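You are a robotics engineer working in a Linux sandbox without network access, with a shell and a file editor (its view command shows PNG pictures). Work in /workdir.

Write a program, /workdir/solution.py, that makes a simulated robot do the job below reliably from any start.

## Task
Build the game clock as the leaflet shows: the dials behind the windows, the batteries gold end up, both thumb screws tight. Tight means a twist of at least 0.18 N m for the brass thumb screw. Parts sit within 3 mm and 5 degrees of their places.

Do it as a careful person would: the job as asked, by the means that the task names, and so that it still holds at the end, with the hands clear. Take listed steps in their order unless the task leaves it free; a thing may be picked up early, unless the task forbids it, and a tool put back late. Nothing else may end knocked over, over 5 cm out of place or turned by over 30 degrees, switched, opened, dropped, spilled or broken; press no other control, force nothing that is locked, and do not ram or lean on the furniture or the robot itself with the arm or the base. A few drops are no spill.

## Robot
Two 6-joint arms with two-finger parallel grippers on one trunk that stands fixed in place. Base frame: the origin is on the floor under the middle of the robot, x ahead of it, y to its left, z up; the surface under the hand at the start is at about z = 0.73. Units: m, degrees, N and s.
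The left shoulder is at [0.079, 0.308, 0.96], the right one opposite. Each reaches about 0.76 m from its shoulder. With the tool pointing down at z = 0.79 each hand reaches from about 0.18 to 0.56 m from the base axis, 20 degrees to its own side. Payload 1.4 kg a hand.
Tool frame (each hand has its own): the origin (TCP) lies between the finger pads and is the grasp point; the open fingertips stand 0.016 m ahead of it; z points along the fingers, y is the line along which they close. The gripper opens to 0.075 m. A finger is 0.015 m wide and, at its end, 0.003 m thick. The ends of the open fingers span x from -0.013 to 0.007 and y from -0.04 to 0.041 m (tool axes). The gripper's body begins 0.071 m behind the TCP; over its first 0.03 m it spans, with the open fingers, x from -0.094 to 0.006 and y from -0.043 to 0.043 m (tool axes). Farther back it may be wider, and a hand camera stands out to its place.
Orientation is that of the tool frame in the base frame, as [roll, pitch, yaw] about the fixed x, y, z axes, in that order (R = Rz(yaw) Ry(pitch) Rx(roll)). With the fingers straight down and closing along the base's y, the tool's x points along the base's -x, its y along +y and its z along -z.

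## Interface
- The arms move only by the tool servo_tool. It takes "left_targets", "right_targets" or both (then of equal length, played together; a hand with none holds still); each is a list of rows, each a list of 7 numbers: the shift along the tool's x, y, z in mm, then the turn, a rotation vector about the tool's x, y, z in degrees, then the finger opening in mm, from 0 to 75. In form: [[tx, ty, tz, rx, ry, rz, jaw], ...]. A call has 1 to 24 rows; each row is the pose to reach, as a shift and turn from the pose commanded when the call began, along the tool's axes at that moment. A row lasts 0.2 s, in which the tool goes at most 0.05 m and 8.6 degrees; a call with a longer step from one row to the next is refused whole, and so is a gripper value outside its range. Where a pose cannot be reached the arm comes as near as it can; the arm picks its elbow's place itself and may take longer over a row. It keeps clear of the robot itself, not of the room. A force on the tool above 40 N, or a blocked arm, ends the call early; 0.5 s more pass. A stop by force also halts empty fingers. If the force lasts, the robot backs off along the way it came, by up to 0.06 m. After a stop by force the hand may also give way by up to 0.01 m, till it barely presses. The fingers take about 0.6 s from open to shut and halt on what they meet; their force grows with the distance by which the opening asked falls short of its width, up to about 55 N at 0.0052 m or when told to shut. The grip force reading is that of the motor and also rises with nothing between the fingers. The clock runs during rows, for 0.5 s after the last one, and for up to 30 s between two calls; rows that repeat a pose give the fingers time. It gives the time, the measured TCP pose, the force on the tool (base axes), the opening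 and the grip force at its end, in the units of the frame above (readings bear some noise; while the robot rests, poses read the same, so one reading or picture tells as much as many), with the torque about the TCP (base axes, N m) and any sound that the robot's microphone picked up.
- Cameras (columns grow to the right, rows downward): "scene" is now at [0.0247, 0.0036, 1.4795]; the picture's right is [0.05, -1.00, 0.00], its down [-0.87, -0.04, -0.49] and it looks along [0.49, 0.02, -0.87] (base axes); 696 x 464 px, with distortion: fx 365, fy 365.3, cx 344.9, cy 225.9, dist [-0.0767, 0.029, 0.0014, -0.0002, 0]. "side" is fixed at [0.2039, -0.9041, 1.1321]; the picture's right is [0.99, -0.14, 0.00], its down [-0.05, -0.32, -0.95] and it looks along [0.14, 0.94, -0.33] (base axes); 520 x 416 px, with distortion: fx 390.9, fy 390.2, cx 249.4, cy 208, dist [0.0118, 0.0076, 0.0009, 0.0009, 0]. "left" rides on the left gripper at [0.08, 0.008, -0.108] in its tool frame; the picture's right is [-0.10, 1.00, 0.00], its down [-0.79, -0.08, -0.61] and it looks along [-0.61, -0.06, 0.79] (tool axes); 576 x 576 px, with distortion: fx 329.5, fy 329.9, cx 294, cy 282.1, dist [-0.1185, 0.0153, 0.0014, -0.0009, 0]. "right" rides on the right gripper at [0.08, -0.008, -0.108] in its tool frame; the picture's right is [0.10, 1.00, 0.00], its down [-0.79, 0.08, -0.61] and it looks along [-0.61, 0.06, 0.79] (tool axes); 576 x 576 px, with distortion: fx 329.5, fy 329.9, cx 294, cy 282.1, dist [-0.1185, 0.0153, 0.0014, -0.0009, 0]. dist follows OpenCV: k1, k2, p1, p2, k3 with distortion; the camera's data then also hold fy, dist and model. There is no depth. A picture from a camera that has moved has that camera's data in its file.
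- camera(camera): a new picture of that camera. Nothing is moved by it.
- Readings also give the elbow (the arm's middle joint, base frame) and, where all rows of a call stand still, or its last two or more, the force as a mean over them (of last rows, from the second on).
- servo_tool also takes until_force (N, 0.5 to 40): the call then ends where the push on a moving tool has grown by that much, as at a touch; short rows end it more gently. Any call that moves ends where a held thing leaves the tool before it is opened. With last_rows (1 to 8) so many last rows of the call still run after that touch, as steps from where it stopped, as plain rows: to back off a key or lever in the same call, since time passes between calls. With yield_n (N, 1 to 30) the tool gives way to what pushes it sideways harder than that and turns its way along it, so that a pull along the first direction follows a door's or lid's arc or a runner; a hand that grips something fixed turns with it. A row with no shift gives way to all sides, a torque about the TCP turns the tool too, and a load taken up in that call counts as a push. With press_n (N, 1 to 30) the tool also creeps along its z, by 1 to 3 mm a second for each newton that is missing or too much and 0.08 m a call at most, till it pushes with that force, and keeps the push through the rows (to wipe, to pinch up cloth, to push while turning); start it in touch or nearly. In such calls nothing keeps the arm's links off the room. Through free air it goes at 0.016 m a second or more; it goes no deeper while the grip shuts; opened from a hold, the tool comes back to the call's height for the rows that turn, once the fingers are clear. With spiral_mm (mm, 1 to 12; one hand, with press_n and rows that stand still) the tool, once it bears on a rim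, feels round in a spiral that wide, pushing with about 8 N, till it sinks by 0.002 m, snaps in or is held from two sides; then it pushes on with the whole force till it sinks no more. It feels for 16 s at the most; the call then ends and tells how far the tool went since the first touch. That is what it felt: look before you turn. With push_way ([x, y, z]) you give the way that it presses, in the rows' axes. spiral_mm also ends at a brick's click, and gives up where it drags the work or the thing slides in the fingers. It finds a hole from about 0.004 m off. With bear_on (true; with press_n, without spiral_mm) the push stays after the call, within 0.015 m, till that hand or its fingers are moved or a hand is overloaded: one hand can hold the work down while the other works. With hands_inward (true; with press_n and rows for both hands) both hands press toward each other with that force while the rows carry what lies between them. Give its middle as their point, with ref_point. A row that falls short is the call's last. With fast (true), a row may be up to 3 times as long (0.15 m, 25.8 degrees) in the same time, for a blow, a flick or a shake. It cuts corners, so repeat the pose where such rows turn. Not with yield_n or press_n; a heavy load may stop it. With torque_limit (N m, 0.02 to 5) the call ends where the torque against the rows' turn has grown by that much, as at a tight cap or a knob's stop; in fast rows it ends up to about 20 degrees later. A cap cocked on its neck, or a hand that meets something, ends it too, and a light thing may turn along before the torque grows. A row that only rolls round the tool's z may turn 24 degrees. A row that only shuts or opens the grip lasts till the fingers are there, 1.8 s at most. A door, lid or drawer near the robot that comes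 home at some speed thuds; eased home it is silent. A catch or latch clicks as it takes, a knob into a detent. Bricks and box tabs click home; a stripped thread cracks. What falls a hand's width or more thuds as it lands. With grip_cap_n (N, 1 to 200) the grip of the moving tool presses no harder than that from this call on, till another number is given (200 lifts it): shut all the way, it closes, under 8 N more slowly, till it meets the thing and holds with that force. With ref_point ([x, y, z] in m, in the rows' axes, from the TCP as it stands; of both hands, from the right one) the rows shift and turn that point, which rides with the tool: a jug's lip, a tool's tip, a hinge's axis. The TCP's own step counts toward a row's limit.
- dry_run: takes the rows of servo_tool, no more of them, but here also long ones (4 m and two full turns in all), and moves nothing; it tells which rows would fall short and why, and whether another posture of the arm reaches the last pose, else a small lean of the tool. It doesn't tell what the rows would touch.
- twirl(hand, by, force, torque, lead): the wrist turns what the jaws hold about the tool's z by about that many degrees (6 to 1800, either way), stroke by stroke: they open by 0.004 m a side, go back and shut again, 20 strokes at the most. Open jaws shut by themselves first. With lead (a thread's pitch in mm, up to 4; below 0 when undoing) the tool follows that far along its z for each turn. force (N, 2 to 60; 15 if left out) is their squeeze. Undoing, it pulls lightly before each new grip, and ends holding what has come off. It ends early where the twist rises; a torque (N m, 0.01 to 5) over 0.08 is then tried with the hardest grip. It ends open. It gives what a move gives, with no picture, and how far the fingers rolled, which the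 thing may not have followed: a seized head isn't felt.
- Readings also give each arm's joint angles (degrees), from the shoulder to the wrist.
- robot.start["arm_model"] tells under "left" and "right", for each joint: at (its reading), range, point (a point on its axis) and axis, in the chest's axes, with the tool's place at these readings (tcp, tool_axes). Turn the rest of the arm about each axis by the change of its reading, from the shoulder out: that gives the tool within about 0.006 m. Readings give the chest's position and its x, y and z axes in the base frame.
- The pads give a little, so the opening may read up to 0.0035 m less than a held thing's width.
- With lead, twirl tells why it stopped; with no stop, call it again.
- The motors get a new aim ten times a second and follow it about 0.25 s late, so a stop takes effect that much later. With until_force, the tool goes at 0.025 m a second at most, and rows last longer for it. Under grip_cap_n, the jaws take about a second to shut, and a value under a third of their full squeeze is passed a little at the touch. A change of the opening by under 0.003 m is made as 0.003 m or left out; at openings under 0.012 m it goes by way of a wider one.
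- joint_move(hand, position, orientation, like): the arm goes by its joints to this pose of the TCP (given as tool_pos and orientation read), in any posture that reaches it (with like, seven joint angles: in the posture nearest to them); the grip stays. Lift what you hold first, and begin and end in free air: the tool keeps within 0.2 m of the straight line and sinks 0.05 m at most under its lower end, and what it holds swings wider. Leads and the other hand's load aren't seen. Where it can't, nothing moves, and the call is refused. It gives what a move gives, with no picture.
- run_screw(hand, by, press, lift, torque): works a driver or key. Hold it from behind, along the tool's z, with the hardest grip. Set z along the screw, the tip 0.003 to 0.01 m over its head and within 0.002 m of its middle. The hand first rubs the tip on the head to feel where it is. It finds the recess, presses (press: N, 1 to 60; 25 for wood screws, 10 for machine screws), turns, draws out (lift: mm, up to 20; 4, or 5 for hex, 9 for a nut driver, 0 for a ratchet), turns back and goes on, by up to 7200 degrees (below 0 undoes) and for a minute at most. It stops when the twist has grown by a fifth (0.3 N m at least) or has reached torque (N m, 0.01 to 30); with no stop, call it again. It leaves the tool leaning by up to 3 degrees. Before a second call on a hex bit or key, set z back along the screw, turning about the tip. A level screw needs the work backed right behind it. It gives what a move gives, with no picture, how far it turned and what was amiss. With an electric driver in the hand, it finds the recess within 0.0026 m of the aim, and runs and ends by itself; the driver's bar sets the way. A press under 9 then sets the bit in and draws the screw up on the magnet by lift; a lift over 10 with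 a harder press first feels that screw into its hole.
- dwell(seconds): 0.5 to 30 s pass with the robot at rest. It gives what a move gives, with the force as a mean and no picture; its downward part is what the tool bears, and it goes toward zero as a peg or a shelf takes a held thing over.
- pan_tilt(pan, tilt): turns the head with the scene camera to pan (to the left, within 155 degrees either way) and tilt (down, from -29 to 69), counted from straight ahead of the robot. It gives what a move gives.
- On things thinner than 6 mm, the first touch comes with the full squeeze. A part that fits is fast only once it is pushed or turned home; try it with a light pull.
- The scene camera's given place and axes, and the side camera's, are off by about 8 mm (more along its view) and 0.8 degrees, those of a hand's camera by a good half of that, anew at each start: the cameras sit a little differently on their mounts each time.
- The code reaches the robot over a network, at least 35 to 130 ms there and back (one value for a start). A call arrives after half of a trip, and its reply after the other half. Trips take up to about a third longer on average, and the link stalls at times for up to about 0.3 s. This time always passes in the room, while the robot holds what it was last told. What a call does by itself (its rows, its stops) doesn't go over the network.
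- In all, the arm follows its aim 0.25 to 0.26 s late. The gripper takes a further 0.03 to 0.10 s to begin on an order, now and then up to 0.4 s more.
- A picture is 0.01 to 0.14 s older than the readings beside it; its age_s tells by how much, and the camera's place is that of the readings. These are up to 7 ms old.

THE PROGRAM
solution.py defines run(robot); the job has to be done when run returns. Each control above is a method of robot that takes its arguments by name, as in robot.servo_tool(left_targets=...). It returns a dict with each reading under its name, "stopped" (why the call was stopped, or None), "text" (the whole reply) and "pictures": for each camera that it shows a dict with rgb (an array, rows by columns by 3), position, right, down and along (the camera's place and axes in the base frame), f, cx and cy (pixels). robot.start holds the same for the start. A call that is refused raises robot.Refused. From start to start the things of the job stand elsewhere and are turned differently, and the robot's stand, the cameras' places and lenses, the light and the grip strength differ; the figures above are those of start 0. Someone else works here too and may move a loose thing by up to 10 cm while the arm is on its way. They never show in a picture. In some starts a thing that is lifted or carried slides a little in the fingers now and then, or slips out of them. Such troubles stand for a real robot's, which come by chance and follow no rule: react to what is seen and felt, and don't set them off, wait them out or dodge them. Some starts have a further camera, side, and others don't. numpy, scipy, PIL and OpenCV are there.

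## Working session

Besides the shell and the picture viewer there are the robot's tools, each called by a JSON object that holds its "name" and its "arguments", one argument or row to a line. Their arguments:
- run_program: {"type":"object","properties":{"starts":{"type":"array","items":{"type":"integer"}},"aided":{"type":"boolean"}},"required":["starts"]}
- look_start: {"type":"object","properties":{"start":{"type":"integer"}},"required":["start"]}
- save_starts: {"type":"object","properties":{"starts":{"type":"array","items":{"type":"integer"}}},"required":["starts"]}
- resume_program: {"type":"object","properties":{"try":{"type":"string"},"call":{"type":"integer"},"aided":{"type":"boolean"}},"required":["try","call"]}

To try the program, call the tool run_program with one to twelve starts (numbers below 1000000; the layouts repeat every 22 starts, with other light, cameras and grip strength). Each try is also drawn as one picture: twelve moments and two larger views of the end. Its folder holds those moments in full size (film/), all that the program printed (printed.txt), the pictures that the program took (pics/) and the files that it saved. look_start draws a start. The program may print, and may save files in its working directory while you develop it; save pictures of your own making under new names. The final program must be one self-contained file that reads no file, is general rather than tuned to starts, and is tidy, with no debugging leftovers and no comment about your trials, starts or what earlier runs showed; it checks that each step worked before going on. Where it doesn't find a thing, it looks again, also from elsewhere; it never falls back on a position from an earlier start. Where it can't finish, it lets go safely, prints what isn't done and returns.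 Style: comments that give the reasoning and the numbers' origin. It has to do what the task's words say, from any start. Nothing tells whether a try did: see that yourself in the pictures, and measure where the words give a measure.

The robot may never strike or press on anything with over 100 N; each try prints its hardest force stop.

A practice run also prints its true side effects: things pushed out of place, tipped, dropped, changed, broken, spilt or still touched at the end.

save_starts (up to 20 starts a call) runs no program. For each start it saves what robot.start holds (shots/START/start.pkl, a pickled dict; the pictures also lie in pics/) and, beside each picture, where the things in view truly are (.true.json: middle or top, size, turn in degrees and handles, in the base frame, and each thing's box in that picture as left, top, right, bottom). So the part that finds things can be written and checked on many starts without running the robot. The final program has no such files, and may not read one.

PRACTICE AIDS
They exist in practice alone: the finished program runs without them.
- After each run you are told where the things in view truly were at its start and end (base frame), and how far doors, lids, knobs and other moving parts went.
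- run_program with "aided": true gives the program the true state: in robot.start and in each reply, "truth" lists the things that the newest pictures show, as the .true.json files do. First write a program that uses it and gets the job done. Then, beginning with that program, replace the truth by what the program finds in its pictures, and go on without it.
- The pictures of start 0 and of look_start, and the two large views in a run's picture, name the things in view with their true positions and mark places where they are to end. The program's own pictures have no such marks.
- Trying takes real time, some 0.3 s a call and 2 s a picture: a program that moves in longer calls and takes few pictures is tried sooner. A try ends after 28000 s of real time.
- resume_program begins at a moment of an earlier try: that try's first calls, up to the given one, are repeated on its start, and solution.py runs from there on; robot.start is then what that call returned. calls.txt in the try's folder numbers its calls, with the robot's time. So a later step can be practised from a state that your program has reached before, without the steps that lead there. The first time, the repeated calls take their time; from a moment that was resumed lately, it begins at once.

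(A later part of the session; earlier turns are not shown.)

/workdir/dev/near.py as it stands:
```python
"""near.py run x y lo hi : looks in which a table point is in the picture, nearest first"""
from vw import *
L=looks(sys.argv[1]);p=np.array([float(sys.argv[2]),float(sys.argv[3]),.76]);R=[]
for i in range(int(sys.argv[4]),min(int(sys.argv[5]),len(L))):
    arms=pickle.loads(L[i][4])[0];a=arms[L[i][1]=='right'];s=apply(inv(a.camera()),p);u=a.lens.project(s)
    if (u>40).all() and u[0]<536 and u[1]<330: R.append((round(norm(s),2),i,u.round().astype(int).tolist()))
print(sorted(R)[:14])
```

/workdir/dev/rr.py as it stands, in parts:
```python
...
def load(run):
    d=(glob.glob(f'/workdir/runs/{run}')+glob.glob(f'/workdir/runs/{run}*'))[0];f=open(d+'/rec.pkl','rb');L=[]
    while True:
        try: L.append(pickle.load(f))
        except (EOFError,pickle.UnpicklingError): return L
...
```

View /workdir/v/a.png

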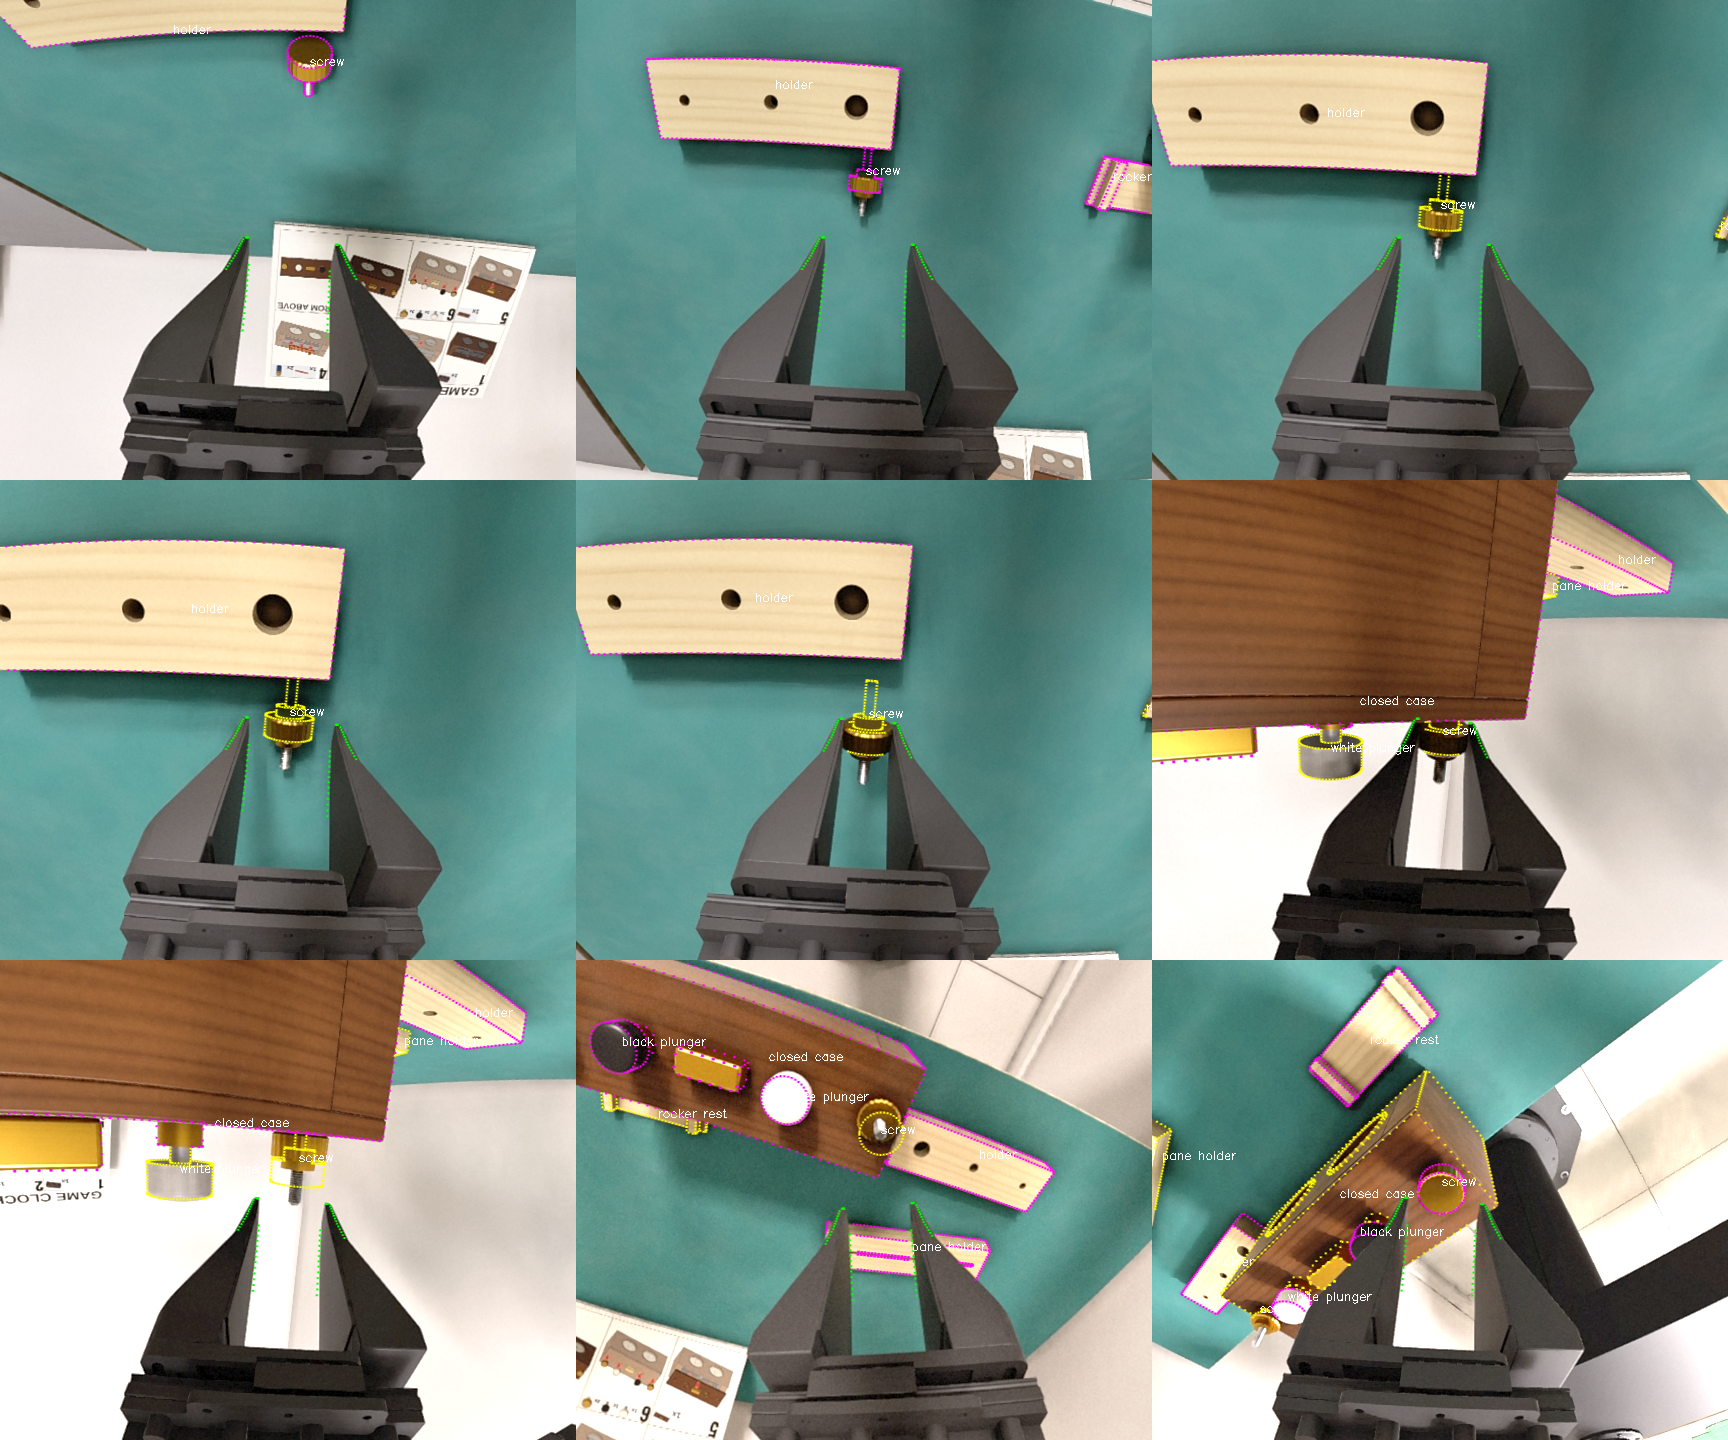

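```bash
cd /workdir/dev; sed -n 1,54p ../src/35_parts.py; awk '/== the white plunger/{f=1} f' ../runs/035_start12/log.txt | cut -c1-170 | head -40; python near.py 035_start12 .245 -.466 100 160 | tail -20
```

```text
# ---------------------------------------------------------------------------------- parts
# Drawings in mm, measured in close pictures. Each part stands upright on z = 0, with x along
# it; windows and dials face -y.

def both(make):
    return make(-1) + make(1)


def plunger(colour):
    """The head's rims are rounded, so its outline shows a little smaller than it is."""
    return [rod(colour, 11.8, (27, 38.5)), rod("steel", 3.6, (0, 27))]


def windows():
    return both(lambda s: [rod("bezel", 30.5, (-37, -36), (s * 43, 48.2), 1),
                           disc("steel", 27.6, -37, (s * 43, 48.2), 1)])


def fittings(level):
    """Handle, bushes and screw holes on the top's face, which lies at this level. The brass
    shows its colour only from above; its sides mirror the wood."""
    return [box("steel", (-16.5, 16.5), (-6.5, 6.5), (level, level + 16.4)),
            box("brass", (-16.5, 16.5), (-6.5, 6.5), (level + 16.4, level + 16.6))] + both(
        lambda s: [rod("steel", 8.1, (level, level + 8.1), (s * 43, 0)),
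                   rod("brass", 8.1, (level + 8.1, level + 8.3), (s * 43, 0)),
                   disc("hole", 4, level + 8.3, (s * 43, 0)), disc("hole", 3.6, level, (s * 95, 0))])


DRAWINGS = {
    "case": [box("wood", (-82, 82), (-36, -30), (2, 104)), box("wood", (-82, 82), (30, 36), (2, 104)),
             box("dark", (-82, 82), (-30, 30), (2.5, 16)), box("dark", (-82, 82), (5.5, 30), (16, 74)),
             box("dark", (-10.4, 10.4), (-26, 5.5), (16, 74)), box("dark", (-6, 6), (-26, 30), (74, 92)),
             rod("steel", 1.7, (92, 102))] + windows()
    + both(lambda s: [box("wood", (s * 82, s * 108), (-36, 36), (2, 104)),
                      box("dark", (s * 75.6, s * 82), (-26, 5.5), (16, 74)),
                      box("dark", (-6, 6), (s * 7, s * 9.3), (92, 96.5)),
                      disc("brass", 5.7, 104, (s * 95, 0)), disc("hole", 2.7, 104.1, (s * 95, 0)),
                      disc("hole", 7.3, 74, (s * 43, 19.3))]),
    "closed case": [box("wood", (-108, 108), (-36, 36), (2, 110.4))] + windows() + fittings(110.4),
    "pane": [box("glass", (-81, 81), (-1.5, 1.5), (0, 86))],
    "movement": [box("dark", (-32, 32), (-14.6, 14.8), (0, 64)),
                 box("white", (-32, 32), (-14.8, -14.6), (0, 64)), box("red", (-6.9, 6.9), (5, 14.8), (64, 76))],
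    "battery": [rod("blue", 6.8, (0, 34.7)), rod("brass", 6.8, (34.7, 48.7)), rod("white", 2.6, (48.7, 50))],
    "rocker": [box("orange", (-55, 55), (-6.1, 6.1), (0, 8)), disc("hole", 2.2, 8), disc("hole", 2.2, 0)],
    "top": [box("wood", (-108, 108), (-36, 36), (6, 12.4))] + fittings(12.4)
    + both(lambda s: [box("wood", (s * 72, s * 80), (-28, 28), (0, 6))]),
    "black plunger": plunger("dark"),
    "white plunger": plunger("white"),
    "screw": [rod("brass", 11.8, (21, 31)), rod("brass", 6.7, (16, 21)), rod("thread", 2.4, (0, 16))],
    "holder": [box("pine", (-80, 80), (-25, 25), (0, 22))],
    "rocker rest": [box("pine", (-50, 50), (-20, 20), (0, 2))]
    + both(lambda s: [box("pine", (s * 36, s * 44), (-20, 20), (2, 12))]),
    "pane holder": [box("pine", (-95, 95), (-25, 25), (0, 20)),
                    box("slot", (-82, 82), (-2, 2), (19.9, 20.1), solid=False)],
== the white plunger (part 9) | call 364 look 99 t 628 cpu 91
white plunger right cost 0.1 0 tilt 11/10 skew 0 t 594.5
  look 0 True False [0.0, -0.0, -0.0, 0.0, -0.0, -0.0]
  look 1 False False [0.0, -0.0, -0.0, 0.0, -0.0, -0.0]
Trouble: the white plunger is not where it was.
== the white plunger (part 9) | call 377 look 102 t 653 cpu 94
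Trouble: not found: white plunger.
== the white plunger (part 9) | call 451 look 121 t 794 cpu 106
Trouble: not found: white plunger.
== the white plunger (part 9) | call 522 look 139 t 926 cpu 118
Trouble: there is no way to bring the white plunger to its place.
== the white plunger (part 9) | call 553 look 148 t 984 cpu 125
Trouble: not found: white plunger.
== the white plunger (part 9) | call 620 look 166 t 1102 cpu 134
Trouble: not found: white plunger.
== the white plunger (part 9) | call 690 look 184 t 1236 cpu 145
  anchor [-0.7, -0.6, 1.9, 0.2, -0.0, 0.1]
  anchor [-1.5, 1.8, 0.5, -0.4, -0.3, -0.0]
Trouble: not found: white plunger.
== the white plunger (part 9) | call 759 look 202 t 1357 cpu 155
Trouble: not found: white plunger.
== the white plunger (part 9) | call 831 look 220 t 1490 cpu 166
  anchor [-1.6, 0.0, 1.3, -0.1, -0.1, 0.0]
Trouble: not found: white plunger.
== the white plunger (part 9) | call 901 look 238 t 1620 cpu 176
  anchor [0.2, 0.6, -2.0, -0.3, -0.1, -0.1]
Trouble: not found: white plunger.
== the white plunger (part 9) | call 972 look 256 t 1756 cpu 188
Trouble: not found: white plunger.
== the white plunger (part 9) | call 1042 look 274 t 1878 cpu 199
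Trouble: not found: white plunger.
Giving up on the white plunger (part 9).
Not done: the white plunger is not in; the screw is not in; the screw is not in
== end | call 1116 look 292 t 1996 cpu 209
[(np.float64(0.44), 126, [52, 57]), (np.float64(0.48), 140, [474, 203]), (np.float64(0.49), 132, [91, 226])]
```

View /workdir/v/a.png

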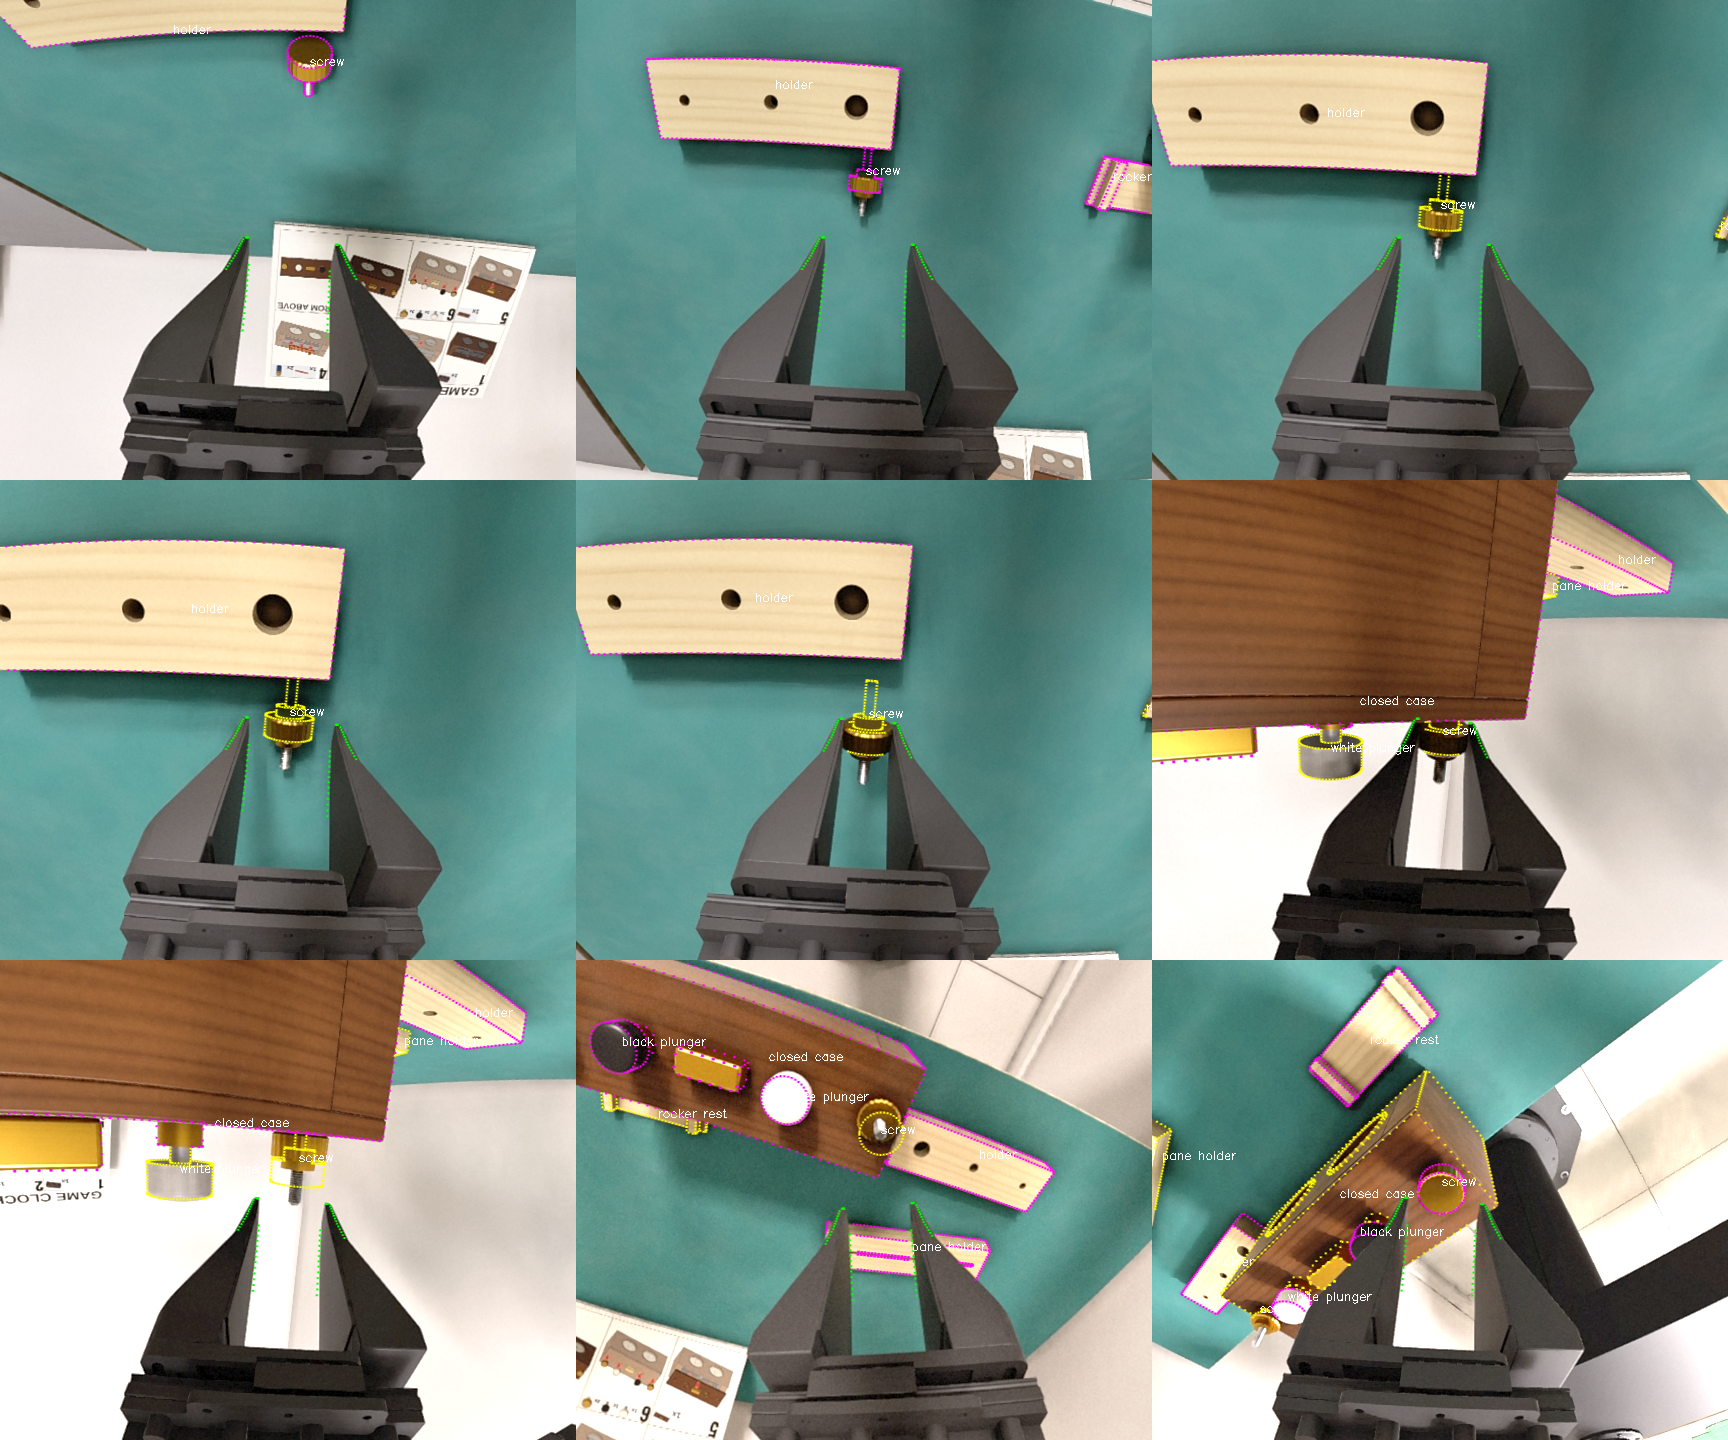

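```bash
cd /workdir/dev; cat near.py; python vw.py 035_start12 99 100 101 126 132 140 | cut -c1-150 | grep -E "look|white" | head -60; python near.py 035_start12 .245 -.466 0 292 | tail -2
```

```text
"""near.py run x y lo hi : looks in which a table point is in the picture, nearest first"""
from vw import *
L=looks(sys.argv[1]);p=np.array([float(sys.argv[2]),float(sys.argv[3]),.76]);R=[]
for i in range(int(sys.argv[4]),min(int(sys.argv[5]),len(L))):
    arms=pickle.loads(L[i][4])[0];a=arms[L[i][1]=='right'];s=apply(inv(a.camera()),p);u=a.lens.project(s)
    if (u>40).all() and u[0]<536 and u[1]<330: R.append((round(norm(s),2),i,u.round().astype(int).tolist()))
print(sorted(R)[:14])
292 looks
look 99
     white plunger old sc 0.94 sup 0.94 ag 1.00 sp 0.00 sh 1.00 [-1.09  0.64 -0.04  0.05  0.13  0.15]
look 100
     white plunger old sc -2.03 sup 0.02 ag -1.50 sp 0.00 sh 1.00 [0. 0. 0. 0. 0. 0.]
     white plunger old sc -2.03 sup 0.02 ag -1.50 sp 0.00 sh 1.00 [0. 0. 0. 0. 0. 0.]
     white plunger new1 0 sc 0.33 sup 0.44 ag 0.76 sp 0.07 sh 1.00 [ 1.15  0.43  0.86 -0.14 -0.79 -0.05]
     white plunger new1 0 sc 0.41 sup 0.41 ag 0.84 sp 0.00 sh 1.00 [ 0.32  0.27 -0.92  0.03 -0.52  0.02]
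     white plunger new2 0 sc 0.44 sup 0.44 ag 0.79 sp 0.00 sh 1.00 [-0.4   0.67 -0.67  0.02 -0.87 -0.21]
     white plunger new2 0 sc 0.06 sup 0.27 ag 0.44 sp 0.07 sh 1.00 [ 2.25 -0.34  0.06 -0.02 -3.47 -1.  ]
look 101
     white plunger old sc -2.01 sup 0.04 ag -1.50 sp 0.00 sh 1.00 [0. 0. 0. 0. 0. 0.]
     white plunger old sc -2.01 sup 0.04 ag -1.50 sp 0.00 sh 1.00 [0. 0. 0. 0. 0. 0.]
     white plunger new2 0 sc 0.47 sup 0.71 ag 0.40 sp 0.06 sh 1.00 [-4.15 -0.13  0.45 -0.02  8.54  2.44]
     white plunger new1 0 sc 0.20 sup 0.49 ag 0.37 sp 0.07 sh 1.00 [ 1.62 -0.1   1.22  0.01 -4.33  0.  ]
     white plunger new0 0 sc 0.14 sup 0.52 ag 0.17 sp 0.00 sh 1.00 [ 0.17  0.3  -0.44 -0.04 -0.03 -2.82]
     white plunger new3 0 sc 0.25 sup 0.55 ag 0.35 sp 0.07 sh 1.00 [-0.14 -0.73 -0.46  0.    0.01 -2.53]
look 126
look 132
look 140
[(np.float64(0.34), 1, [201, 62]), (np.float64(0.38), 14, [238, 64]), (np.float64(0.42), 16, [531, 84]), (np.float64(0.42), 243, [536, 84]), (np.float64(0.44), 126, [52, 57]), (np.float64(0.48), 140, [474, 203]), (np.float64(0.49), 132, [91, 226]), (np.float64(0.56), 5, [463, 311]), (np.float64(0.62), 28, [183, 241]), (np.float64(0.62), 29, [179, 236])]
```

View /workdir/v/a.png

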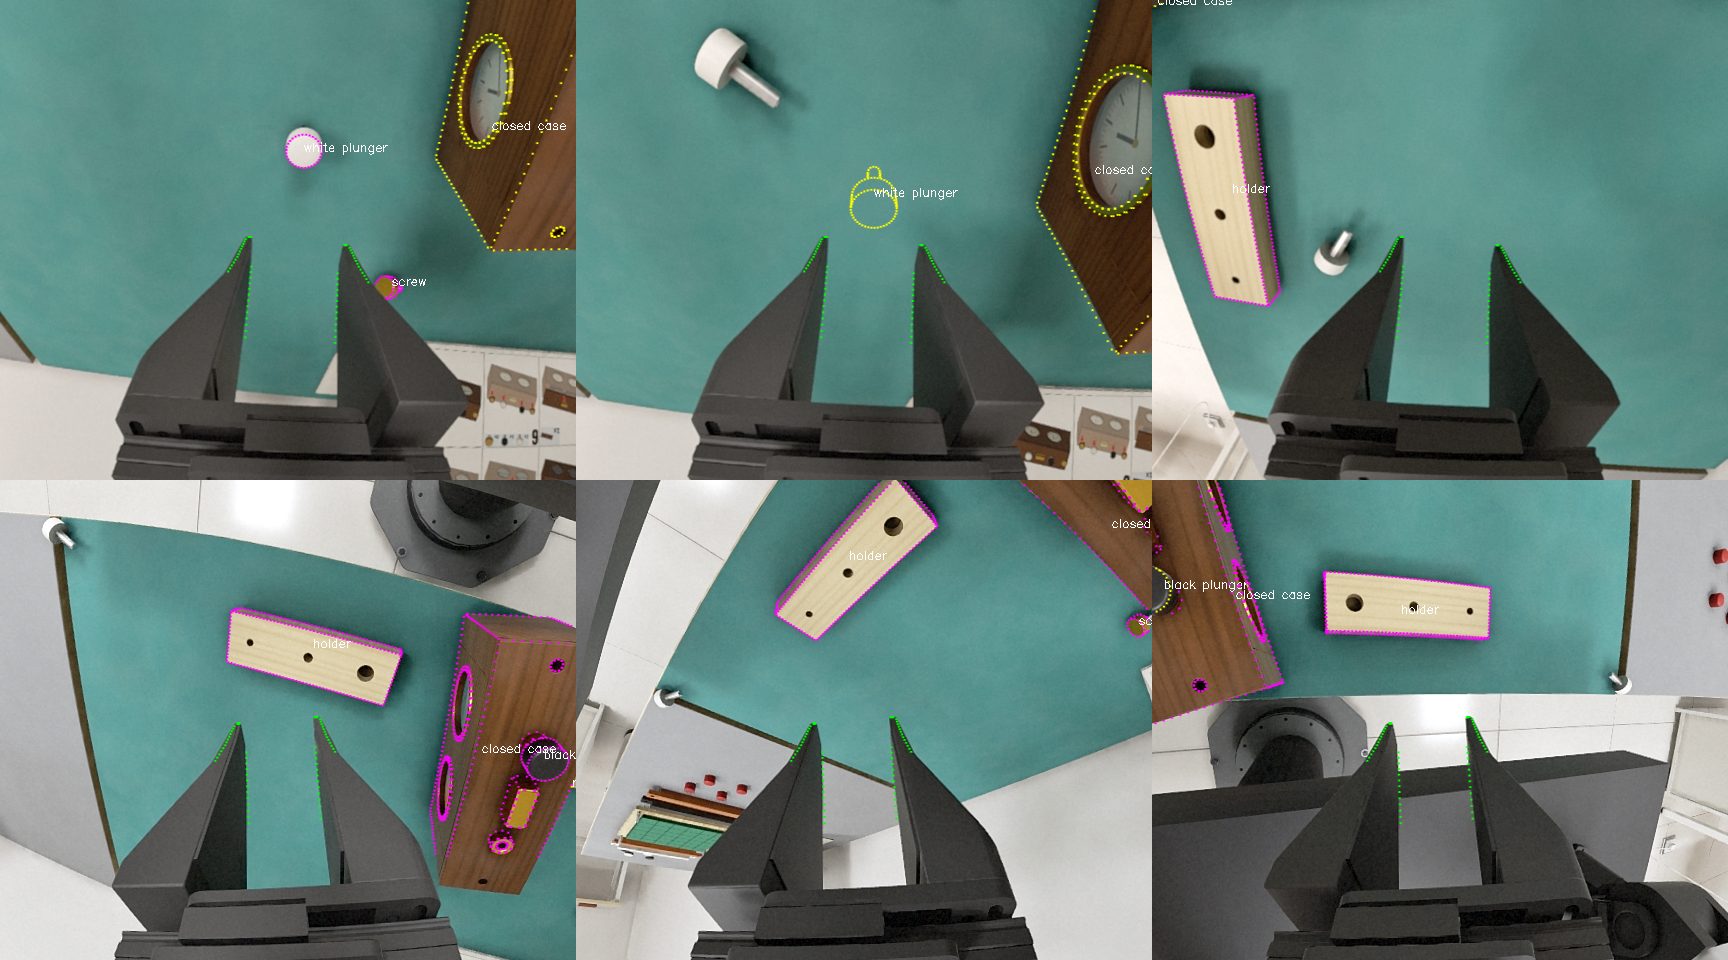

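```bash
cd /workdir/dev; grep -v "^  " ../runs/035_start14/log.txt | cut -c1-200 | tail -42 | head -22; grep -B3 -A3 "out of reach" ../runs/035_start14/log.txt | cut -c1-200 | head -12; tail -22 ../runs/035_start5/log.txt | cut -c1-160; cat ../src/20_kinematics.py; sed -n 1,70p ../src/45_arm.py
```

```text
Trouble: the case is not where it was.
== the screw (part 10) | call 444 look 120 t 760 cpu 105
screw left cost 2.4 3 tilt 14/20 skew 0 t 752.8
== the screw (part 11) | call 471 look 128 t 798 cpu 108
screw left cost 12.9 None tilt 54/31 skew 0 t 797.5
Trouble: the left arm was stopped: out of reach.
== the screw (part 11) | call 482 look 130 t 820 cpu 111
screw left cost 15.8 None tilt 54/31 skew 0 t 820.2
Trouble: the left arm was stopped: out of reach.
== the screw (part 11) | call 491 look 132 t 836 cpu 115
screw left cost 18.8 None tilt 54/31 skew 0 t 835.6
Trouble: the left arm was stopped: out of reach.
== the screw (part 11) | call 500 look 134 t 851 cpu 118
screw left cost 21.3 None tilt 54/31 skew 0 t 851.2
Trouble: the left arm was stopped: out of reach.
== the screw (part 11) | call 509 look 136 t 866 cpu 121
screw left cost 25.2 None tilt 54/31 skew 0 t 865.6
Trouble: the left arm was stopped: out of reach.
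== the screw (part 11) | call 518 look 138 t 881 cpu 125
screw left cost 27.4 None tilt 54/31 skew 0 t 881.2
Trouble: the left arm was stopped: out of reach.
== the screw (part 11) | call 527 look 140 t 896 cpu 128
screw left cost 12.9 None tilt 54/31 skew 0 t 797.5
  look 0 True False [0.1, 0.0, 0.3, -0.1, 0.0, 0.6]
  look 1 True False [0.1, 0.1, 0.3, 0.4, 0.0, 0.6]
Trouble: the left arm was stopped: out of reach.
== the screw (part 11) | call 482 look 130 t 820 cpu 111
screw left cost 15.8 None tilt 54/31 skew 0 t 820.2
  look 0 True False [0.0, -0.1, 0.1, -0.2, 0.0, -0.0]
  anchor [1.4, -2.0, 1.2, 0.2, 0.0, -0.2]
  look 1 True False [-0.0, -0.0, 0.0, 0.0, 0.0, -0.0]
Trouble: the left arm was stopped: out of reach.
== the screw (part 11) | call 491 look 132 t 836 cpu 115
screw left cost 18.8 None tilt 54/31 skew 0 t 835.6
    return f"the {todo[0].kind} (part {self.seats.index(todo[0]) + 1})", lambda: self.install(todo[0])
                                                                                 ~~~~~~~~~~~~^^^^^^^^^
  File "/workdir/dev/sol.py", line 2713, in install
    self.planner.plan(t, *self.planner.puts(t, seat, self.world.case.pose())) for t in things]
    ~~~~~~~~~~~~~~~~~^^^^^^^^^^^^^^^^^^^^^^^^^^^^^^^^^^^^^^^^^^^^^^^^^^^^^^^^
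  File "/workdir/dev/sol.py", line 2040, in plan
    starts, picks = self.holding(thing) if thing.root() else self.picks(thing, thing.pose())
                                                             ~~~~~~~~~~^^^^^^^^^^^^^^^^^^^^^
  File "/workdir/dev/sol.py", line 1963, in picks
    costs = self.stances(tools, grips.opening, world.obstacles(thing, *gone) + inside + list(ghosts), cost=cost)
  File "/workdir/dev/sol.py", line 1948, in stances
    clear = hand.clearance(q, width[some], scene=scene, cap=0.012, alone=True)
  File "/workdir/dev/sol.py", line 1455, in clearance
    aside = np.maximum(world.ground.at(world.ground.free, points) - radii, height - 0.3)
                       ~~~~~~~~~~~~~~~^^^^^^^^^^^^^^^^^^^^^^^^^^^
  File "/workdir/dev/sol.py", line 1358, in at
    return lookup(layer, (points[..., 1::-1] - self.CORNER[::-1]) / self.CELL)
  File "/workdir/dev/sol.py", line 500, in lookup
    return image[v, u]
           ~~~~~^^^^^^
IndexError: index -9223372036854775808 is out of bounds for axis 0 with size 140
CRASH
# ----------------------------------------------------------------------------- kinematics
# The chain of robot.start["arm_model"], restated with zero angles where the upper arm stands
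# upright, the forearm level and the fingers point down.

UPPER_ARM, FOREARM, WRIST_DROP = 0.264, np.array([0.245, 0, 0.06]), 0.074
JOINTS = (((0, 0, 0), Z), ((0.02, 0, 0), Y), (UPPER_ARM * Z, Y), (FOREARM, Y),
          (-WRIST_DROP * Z, X), ((0, 0, 0), Z))
FLANGE = pose(np.diag([-1.0, 1, -1]), (-0.044, 0, -0.1663))
LOW = np.array([-148, -88, -88, -178, -88, -118]) * DEG
HIGH = np.array([173, 118, 85, -2, 88, 118]) * DEG


def chain(base, q):
    """The frames of the six joints and of the tool, for joint angles (..., 6)."""
    frames = [base]
    for j, (offset, axis) in enumerate(JOINTS):
        frames.append(frames[-1] @ pose(about(axis, q[..., j]), offset))
    return frames[1:] + [frames[-1] @ FLANGE]


def solve(base, tool):
    """Joint angles (elbow up) for tool poses; NaN where the arm is too short."""
    wrist = inv(base) @ tool @ inv(FLANGE)
    p = wrist[..., :3, 3]
    q1 = np.arctan2(p[..., 1], p[..., 0])
    R = about(Z, -q1) @ wrist[..., :3, :3]
    pitch = np.arctan2(R[..., 0, 2], R[..., 2, 2])
    out = np.hypot(p[..., 0], p[..., 1]) - JOINTS[1][0][0] + WRIST_DROP * np.sin(pitch)
    up = p[..., 2] + WRIST_DROP * np.cos(pitch)
    fore = norm(FOREARM)
    cosine = (out ** 2 + up ** 2 - UPPER_ARM ** 2 - fore ** 2) / (2 * UPPER_ARM * fore)
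    bend = np.arccos(np.where(np.abs(cosine) <= 1, cosine, np.nan))
    q2 = np.arctan2(out, up) - np.arctan2(fore * np.sin(bend), UPPER_ARM + fore * np.cos(bend))
    q3 = bend - np.arctan2(FOREARM[0], FOREARM[2])
    return np.stack([q1, q2, q3, pitch - q2 - q3, -np.arcsin(np.clip(R[..., 1, 2], -1, 1)),
                     np.arctan2(R[..., 1, 0], R[..., 1, 1])], -1)


def jacobian(frames):
    """Motion of the tool per joint, as (velocity of the base origin, spin) in base axes."""
    axes = np.stack([F[..., :3, :3] @ axis for F, (_, axis) in zip(frames, JOINTS)], -2)
    points = np.stack([F[..., :3, 3] for F in frames[:6]], -2)
    return np.swapaxes(np.concatenate([np.cross(points, axes), axes], -1), -1, -2)


def levers(frames, point, force):
    """The torque on each joint of a force that acts at a point."""
    return np.einsum("...ij,...i->...j", jacobian(frames),
                     np.concatenate([np.broadcast_to(force, point.shape), np.cross(point, force)], -1))


def room(q):
    """How far the joints are from their limits; the elbow's limit is the stretched arm."""
    stretch = q[..., 2] + np.arctan2(FOREARM[0], FOREARM[2])
    least = np.minimum(np.minimum(q - LOW, HIGH - q).min(-1), stretch - 12 * DEG)
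    return np.nan_to_num(least, nan=-1.0)
# ------------------------------------------------------------------------ model of an arm

# A finger in the tool frame (mm), measured with the other hand's camera. At each z: the x of
# its slanted far edge and its thickness; the edge near the camera runs straight along z.
FINGER = np.array([(16, -6, 2.5), (0, -19, 4.5), (-12, -30, 7), (-35, -53, 14.5), (-46, -72, 19),
                   (-52, -94, 22), (-59, -94, 25)]) * MM
FINGER_NEAR = 6.5 * MM


def finger(z):
    return (np.interp(-z, -FINGER[:, 0], FINGER[:, k]) for k in (1, 2))


class Arm:
    """Where an arm truly is, from its readings and from the errors found so far.

    The errors come in six groups of six. For each joint: a fixed offset, sag in proportion
    to the hand's lever, play that falls to the side of the last motion, and a drift that
    takes up the rest and is forgotten as the arm moves on. Then the small displacements of
    the arm's base and of the camera on its mount.
    """
    # The pitch and the lean of the wrist give the most: about 2 degrees for 0.3 m of lever.
    USUAL = np.array([[0] * 6, (0, 0.3, 0.1, 2.0, 2.4, 0), (-0.15, 0, 0, 0, -0.03, 0)] + [[0] * 6] * 3) * DEG
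    DOUBT = np.r_[np.array([0.8, 0.8, 0.8, 2, 2, 2, 0.01, 0.3, 0.3, 0.7, 0.9, 1.5,
                            0.08, 0.05, 0.05, 0.08, 0.1, 0.1, 0.12, 0.12, 0.12, 0.2, 0.2, 0.2]) * DEG,
                  np.sqrt(np.diag(spread(1, (0.15, 0.15, 0.01)))), np.sqrt(np.diag(spread(5, 0.5)))]

    def __init__(self, name, slot, start):
        self.name, self.slots = name, slice(slot, slot + 36)
        points = np.add(start["arm_model"][name]["point"], start["chest position"])
        self.base = pose(p=np.round((*points[0, :2], points[1, 2]), 3))
        self.errors, self.side, self.q = self.USUAL.copy(), np.zeros(6), None
        self.read(start)
        picture = start["pictures"][name]
        axes = Rotation.from_matrix(np.c_[picture["right"], picture["down"], picture["along"]])
        self.mount = inv(chain(self.base, self.q)[-1]) @ pose(axes.as_matrix(), picture["position"])
        self.lens, self.gauged = Lens(picture), []

    def read(self, reply):
        """Takes the motors' angles from the tool's pose, which is given more finely than they."""
        R = Rotation.from_euler("xyz", reply[self.name + "_orientation"], degrees=True).as_matrix()
        q = solve(self.base, pose(R, reply[self.name + "_tool_pos"]))
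        if np.isnan(q).any():
            mirror = -1 if self.name == "left" else 1
            q = (np.delete(reply[self.name + "_joint angles"], 2) - (0, 0, 90, 90, 90, 0)) * DEG
            q *= (mirror, 1, 1, 1, -mirror, -mirror)
        self.q, self.width = q, max(reply[self.name + "_width"], 0)

    def lever(self, q):
        frames = chain(self.base, q)
        return levers(frames, apply(frames[-1], (-0.04, 0, -0.1)), -Z / 0.3)

    def bend(self, q, side):
        offset, sag, play, drift = self.errors[:4]
        return offset + sag * self.lever(q) + play * side + drift

    def frames(self, q=None, side=0):
        """The true frames at these motor angles, or as the arm stands."""
        if q is None:
            q, side = self.q, self.side
        return chain(self.base @ nudge(self.errors[4]), q + self.bend(q, side))

    def tool(self, q=None, side=0):
        return self.frames(q, side)[-1]

    def angles(self, tool, side=0):
        """The motor angles that bring the tool to these true poses."""
        q = solve(self.base @ nudge(self.errors[4]), tool)
        known = np.nan_to_num(q)
        return q - self.bend(known - self.errors[0], side)
```

```bash
cd /workdir/dev; cat why.py; cat rig.py | head -80; ls ../runs/035_start14 | head -8; sed -n 470,482p ../runs/035_start14/calls.txt | cut -c1-260
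```

```text
"""why.py run[:call] kind : why a thing has no grip"""
from mock import *
def why(b,t,gone=()):
    p=b.planner;g=p.grips[t.kind];poses=alike(t.kind,t.pose());tools=poses[:,None]@g.approach
    ok=workable(tools);T=tools[ok];W=np.broadcast_to(g.opening,ok.shape)[ok];st=p.strain(T)
    print(t.kind,np.round(t.middle()*1000),'axis',np.round(t.pose()[:3,2],2),'workable',ok.sum(),'reach',np.isfinite(st).sum(0))
    for h,hand in enumerate(b.hands):
        s=np.isfinite(st[:,h])
        if not s.any(): continue
        q=hand.arm.angles(T[s]);base=hand.clearance(q,W[s],scene=[],cap=.012,alone=True)
        pts,rad=hand.spheres(hand.arm,q,W[s])
        D={o.kind+'%d'%i:nearest(pts,rad,[(o.shape,o.pose())],.012) for i,o in enumerate(b.world.things) if o is not t and o.kind not in gone}
        tot=np.min([base]+list(D.values()),0)
        for i in np.argsort(-tot)[:4]:
            print('  ',hand.arm.name,'tilt %.0f close.z %.2f base %.1f'%(angle_between(T[s][i,:3,2],-Z)/DEG,T[s][i,2,1],base[i]*1000),{k:round(v[i]*1000,1) for k,v in D.items() if v[i]<.005})
if __name__=='__main__':
    r,*n=sys.argv[1].split(':');b=restore(cp(r,*map(int,n)))
    for t in b.world.things:
        if t.kind==sys.argv[2]: why(b,t,sys.argv[3:])
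        elif t.kind in('holder',): print(t.kind,np.round(t.middle()*1000),np.round(t.pose()[:3,0],2))
"""development wrapper: logs everything for replay, saves checkpoints for resume_program"""
import sys,pickle,time,cv2,numpy as np,traceback,glob,os
sys.path.insert(0,'/workdir/dev')
import sol
from sol import *
np.set_printoptions(precision=2,suppress=True,linewidth=200)
LOG=open('rec.pkl','wb')
def rec(*a): pickle.dump(a,LOG);LOG.flush()
def hlog(self,what,*a):
    if what=='read': rec('read',{k:v for k,v in a[0].items() if k!='pictures'})
    elif what=='look':
        p=dict(a[0]);p['rgb']=cv2.imencode('.png',p['rgb'])[1];rec('look',self.arm.name,p,[x.side.copy() for x in self.world.arms],pickle.dumps((self.world.arms,self.world.things,self.world.P[:72+6*26,:72+6*26].astype(float),self.world.pictures,self.world.case,self.world.sought)))
    else: rec(what,self.arm.name,*a)
Hand.log=hlog
class Counted:
    def __init__(s,robot,n=0): s.robot,s.n,s.start,s.Refused=robot,n,robot.start,robot.Refused
    def __getattr__(s,k):
        def f(**kw):
            s.n+=1;return getattr(s.robot,k)(**kw)
        return f
def checkpoint(b,name):
    r=b.hands[0].robot
    for h in b.hands: h.robot=None;h.reply={k:v for k,v in h.reply.items() if k!='pictures'}
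    pickle.dump((b,r.n),open('c%d.pkl'%r.n,'wb'));print('== %s | call %d look %d t %.0f cpu %.0f'%(name,r.n,b.world.pictures,b.active.reply['time_s'],time.process_time()))
    for h in b.hands: h.robot=r
Builder.mark=checkpoint
def restore(robot,path):
    b,n=pickle.load(open(path,'rb'));r=Counted(robot,n) if robot else None
    for h in b.hands: h.robot=r
    for t in b.world.things: t.shape=SHAPES[t.kind]
    if not hasattr(b,'placed'): b.placed=b.world.case is not None and b.site is None
    old=b.seats;b.planner=Planner(b.world,b.hands);b.seats=b.planner.seats
    for s,o in zip(b.seats,old): s.thing,s.twist=o.thing,o.twist
    for h in b.hands: h.balks=getattr(h,'balks',0)
    b.scout.lure=getattr(b.scout,'lure',1.);b.shoves=getattr(b,'shoves',4);b.world.astray=set();b.world.excused=getattr(b.world,'excused',None) or []
    return b
def begin(robot):
    rec('start',robot.start)
    return Builder(Counted(robot))
def inventory(b):
    for t in b.world.things:
        T=t.pose();print('  ',t.kind,t.belief,np.round(t.middle()*1000),'yaw %.0f tilt %.0f'%(np.arctan2(T[1,0],T[0,0])/DEG,angle_between(T[:3,2],Z)/DEG))
def quiet(f):
    def g(*a):
        out=sys.stdout;sys.stdout=open('log.txt','w',buffering=1)
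        try: f(*a)
        except Exception: traceback.print_exc(file=sys.stdout);print('CRASH')
        sys.stdout=out;L=open('log.txt').read().splitlines();T={}
        for l in L:
            if l.startswith(('Trouble','Giving','The ','CRASH')): T[l[:90]]=T.get(l[:90],0)+1
        print(' | '.join('%dx %s'%(n,l.replace('Trouble: ','')) for l,n in T.items())[:600])
    return g
@quiet
def whole(robot):
    b=begin(robot);b.attempt(b.survey);inventory(b);b.build();b.finish();checkpoint(b,'end')
@quiet
def onward(robot,path):
    b=restore(robot,path);b.build();b.finish();checkpoint(b,'end')
c119.pkl
c168.pkl
c196.pkl
c227.pkl
c255.pkl
c279.pkl
c311.pkl
c344.pkl
470 797.5 s servo_tool
471 797.5 s camera
472 801.1 s servo_tool
473 806.6 s servo_tool
474 808.5 s servo_tool
475 809.3 s joint_move
476 809.4 s camera
477 815.0 s servo_tool
478 815.8 s joint_move
479 815.8 s camera
480 817.1 s servo_tool
481 817.9 s joint_move
482 820.2 s servo_tool
```

```bash
cd /workdir/dev; cat > t1.py <<'E'
from rr import *
R=load('035_start14');n=0
for i,x in enumerate(R):
    if x[0]=='read' and 'out of reach' in x[1]['text']:
        print(x[1]['text'][:420].replace('\n',' | '));print({k:v for k,v in x[1].items() if k.startswith('left')});n+=1
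        if n>1: break
E
python t1.py; python why.py 035_start14:471 screw; ls *.py | tr '\n' ' '
```

```text
time_s: 817.1 | left_tool_pos: [0.2094, -0.199, 0.7994] | left_orientation: [140.5, 46.2, 1.1] | left_contact_force: [0.3, 0.3, 0.8] | left_ft_torque: [0.07, 0.05, -0.02] | left_width: 0.0262 | left_grip_force: 0.1 | left_joint angles: [61.9, 46.3, 0.0, 96.5, 6.8, 38.3, -84.5] | left_elbow: [0.1591, 0.114, 1.142] | left hand out of reach, approached as far as the arm can: row 2 (row 2: the arm would meet the robot's body; short by 0.0
{'left_tool_pos': [0.2094, -0.199, 0.7994], 'left_orientation': [140.5, 46.2, 1.1], 'left_contact_force': [0.3, 0.3, 0.8], 'left_ft_torque': [0.07, 0.05, -0.02], 'left_width': 0.0262, 'left_grip_force': 0.1, 'left_joint angles': [61.9, 46.3, 0.0, 96.5, 6.8, 38.3, -84.5], 'left_elbow': [0.1591, 0.114, 1.142], 'left hand out of reach, approached as far as the arm can': "row 2 (row 2: the arm would meet the robot's body; short by 0.004 m and 0.0 degrees)", "left joints allow a turn about the tool's z of": [0.0, -210.0]}
time_s: 832.5 | left_tool_pos: [0.2068, -0.1979, 0.8] | left_orientation: [140.5, 46.4, 0.7] | left_contact_force: [-1.0, 1.6, 2.0] | left_ft_torque: [-0.01, 0.0, 0.0] | left_width: 0.0262 | left_grip_force: 0.2 | left_joint angles: [62.0, 46.1, 0.0, 96.6, 7.3, 38.0, -84.9] | left_elbow: [0.1591, 0.1139, 1.1431] | left hand out of reach, approached as far as the arm can: row 2 (row 2: the arm would meet the robot's body; short by 0.00
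{'left_tool_pos': [0.2068, -0.1979, 0.8], 'left_orientation': [140.5, 46.4, 0.7], 'left_contact_force': [-1.0, 1.6, 2.0], 'left_ft_torque': [-0.01, 0.0, 0.0], 'left_width': 0.0262, 'left_grip_force': 0.2, 'left_joint angles': [62.0, 46.1, 0.0, 96.6, 7.3, 38.0, -84.9], 'left_elbow': [0.1591, 0.1139, 1.1431], 'left hand out of reach, approached as far as the arm can': "row 2 (row 2: the arm would meet the robot's body; short by 0.005 m and 0.0 degrees)", "left joints allow a turn about the tool's z of": [0.0, -210.0]}
holder [253. 322. 742.] [0. 1. 0.]
screw [220. 218. 847.] axis [0. 0. 1.] workable 720 reach [336 105]
   left tilt 20 close.z -0.00 base 12.0 {}
   left tilt 0 close.z -0.00 base 12.0 {}
   left tilt 0 close.z -0.00 base 12.0 {}
   left tilt 20 close.z -0.00 base 12.0 {}
   right tilt 30 close.z 0.00 base 12.0 {}
   right tilt 30 close.z 0.00 base 12.0 {}
   right tilt 30 close.z 0.00 base 12.0 {}
   right tilt 40 close.z 0.00 base 12.0 {}
holder [ 252. -278.  741.] [-0. -1.  0.]
screw [ 190. -198.  738.] axis [ 0.47 -0.78  0.41] workable 512 reach [ 99 147]
   left tilt 54 close.z 0.41 base 6.4 {}
   left tilt 54 close.z 0.41 base 5.1 {}
   left tilt 54 close.z 0.41 base 3.6 {'holder6': np.float64(2.0)}
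   left tilt 54 close.z 0.41 base 1.7 {}
   right tilt 28 close.z 0.24 base 0.7 {'holder6': np.float64(-0.1)}
   right tilt 28 close.z 0.24 base -0.2 {'holder6': np.float64(0.9)}
   right tilt 15 close.z -0.24 base 6.0 {'holder6': np.float64(-0.4)}
   right tilt 37 close.z 0.24 base 3.6 {'holder6': np.float64(-0.5)}
cal.py col.py dbg.py drops.py ed.py edge0.py fake.py fd2.py fd3.py fitdim.py fl.py geo0.py hyp.py kin0.py lag.py lag2.py lagdata.py lagplot.py lagplot2.py lay_all.py layouts.py mk.py mock.py near.py pl.py ps.py rect.py rig.py rp.py rr.py runner.py sc.py sh.py sh2.py sheet.py sm.py sol.py stray.py t.py t1.py t10.py t11.py t12.py t13.py t2.py t20.py t21.py t22.py t23.py t24.py t25.py t3.py t30.py t31.py t32.py t33.py t4.py t40.py t5.py t6.py t7.py t8.py t9.py tr.py vw.py where.py why.py x.py zm.py 
```

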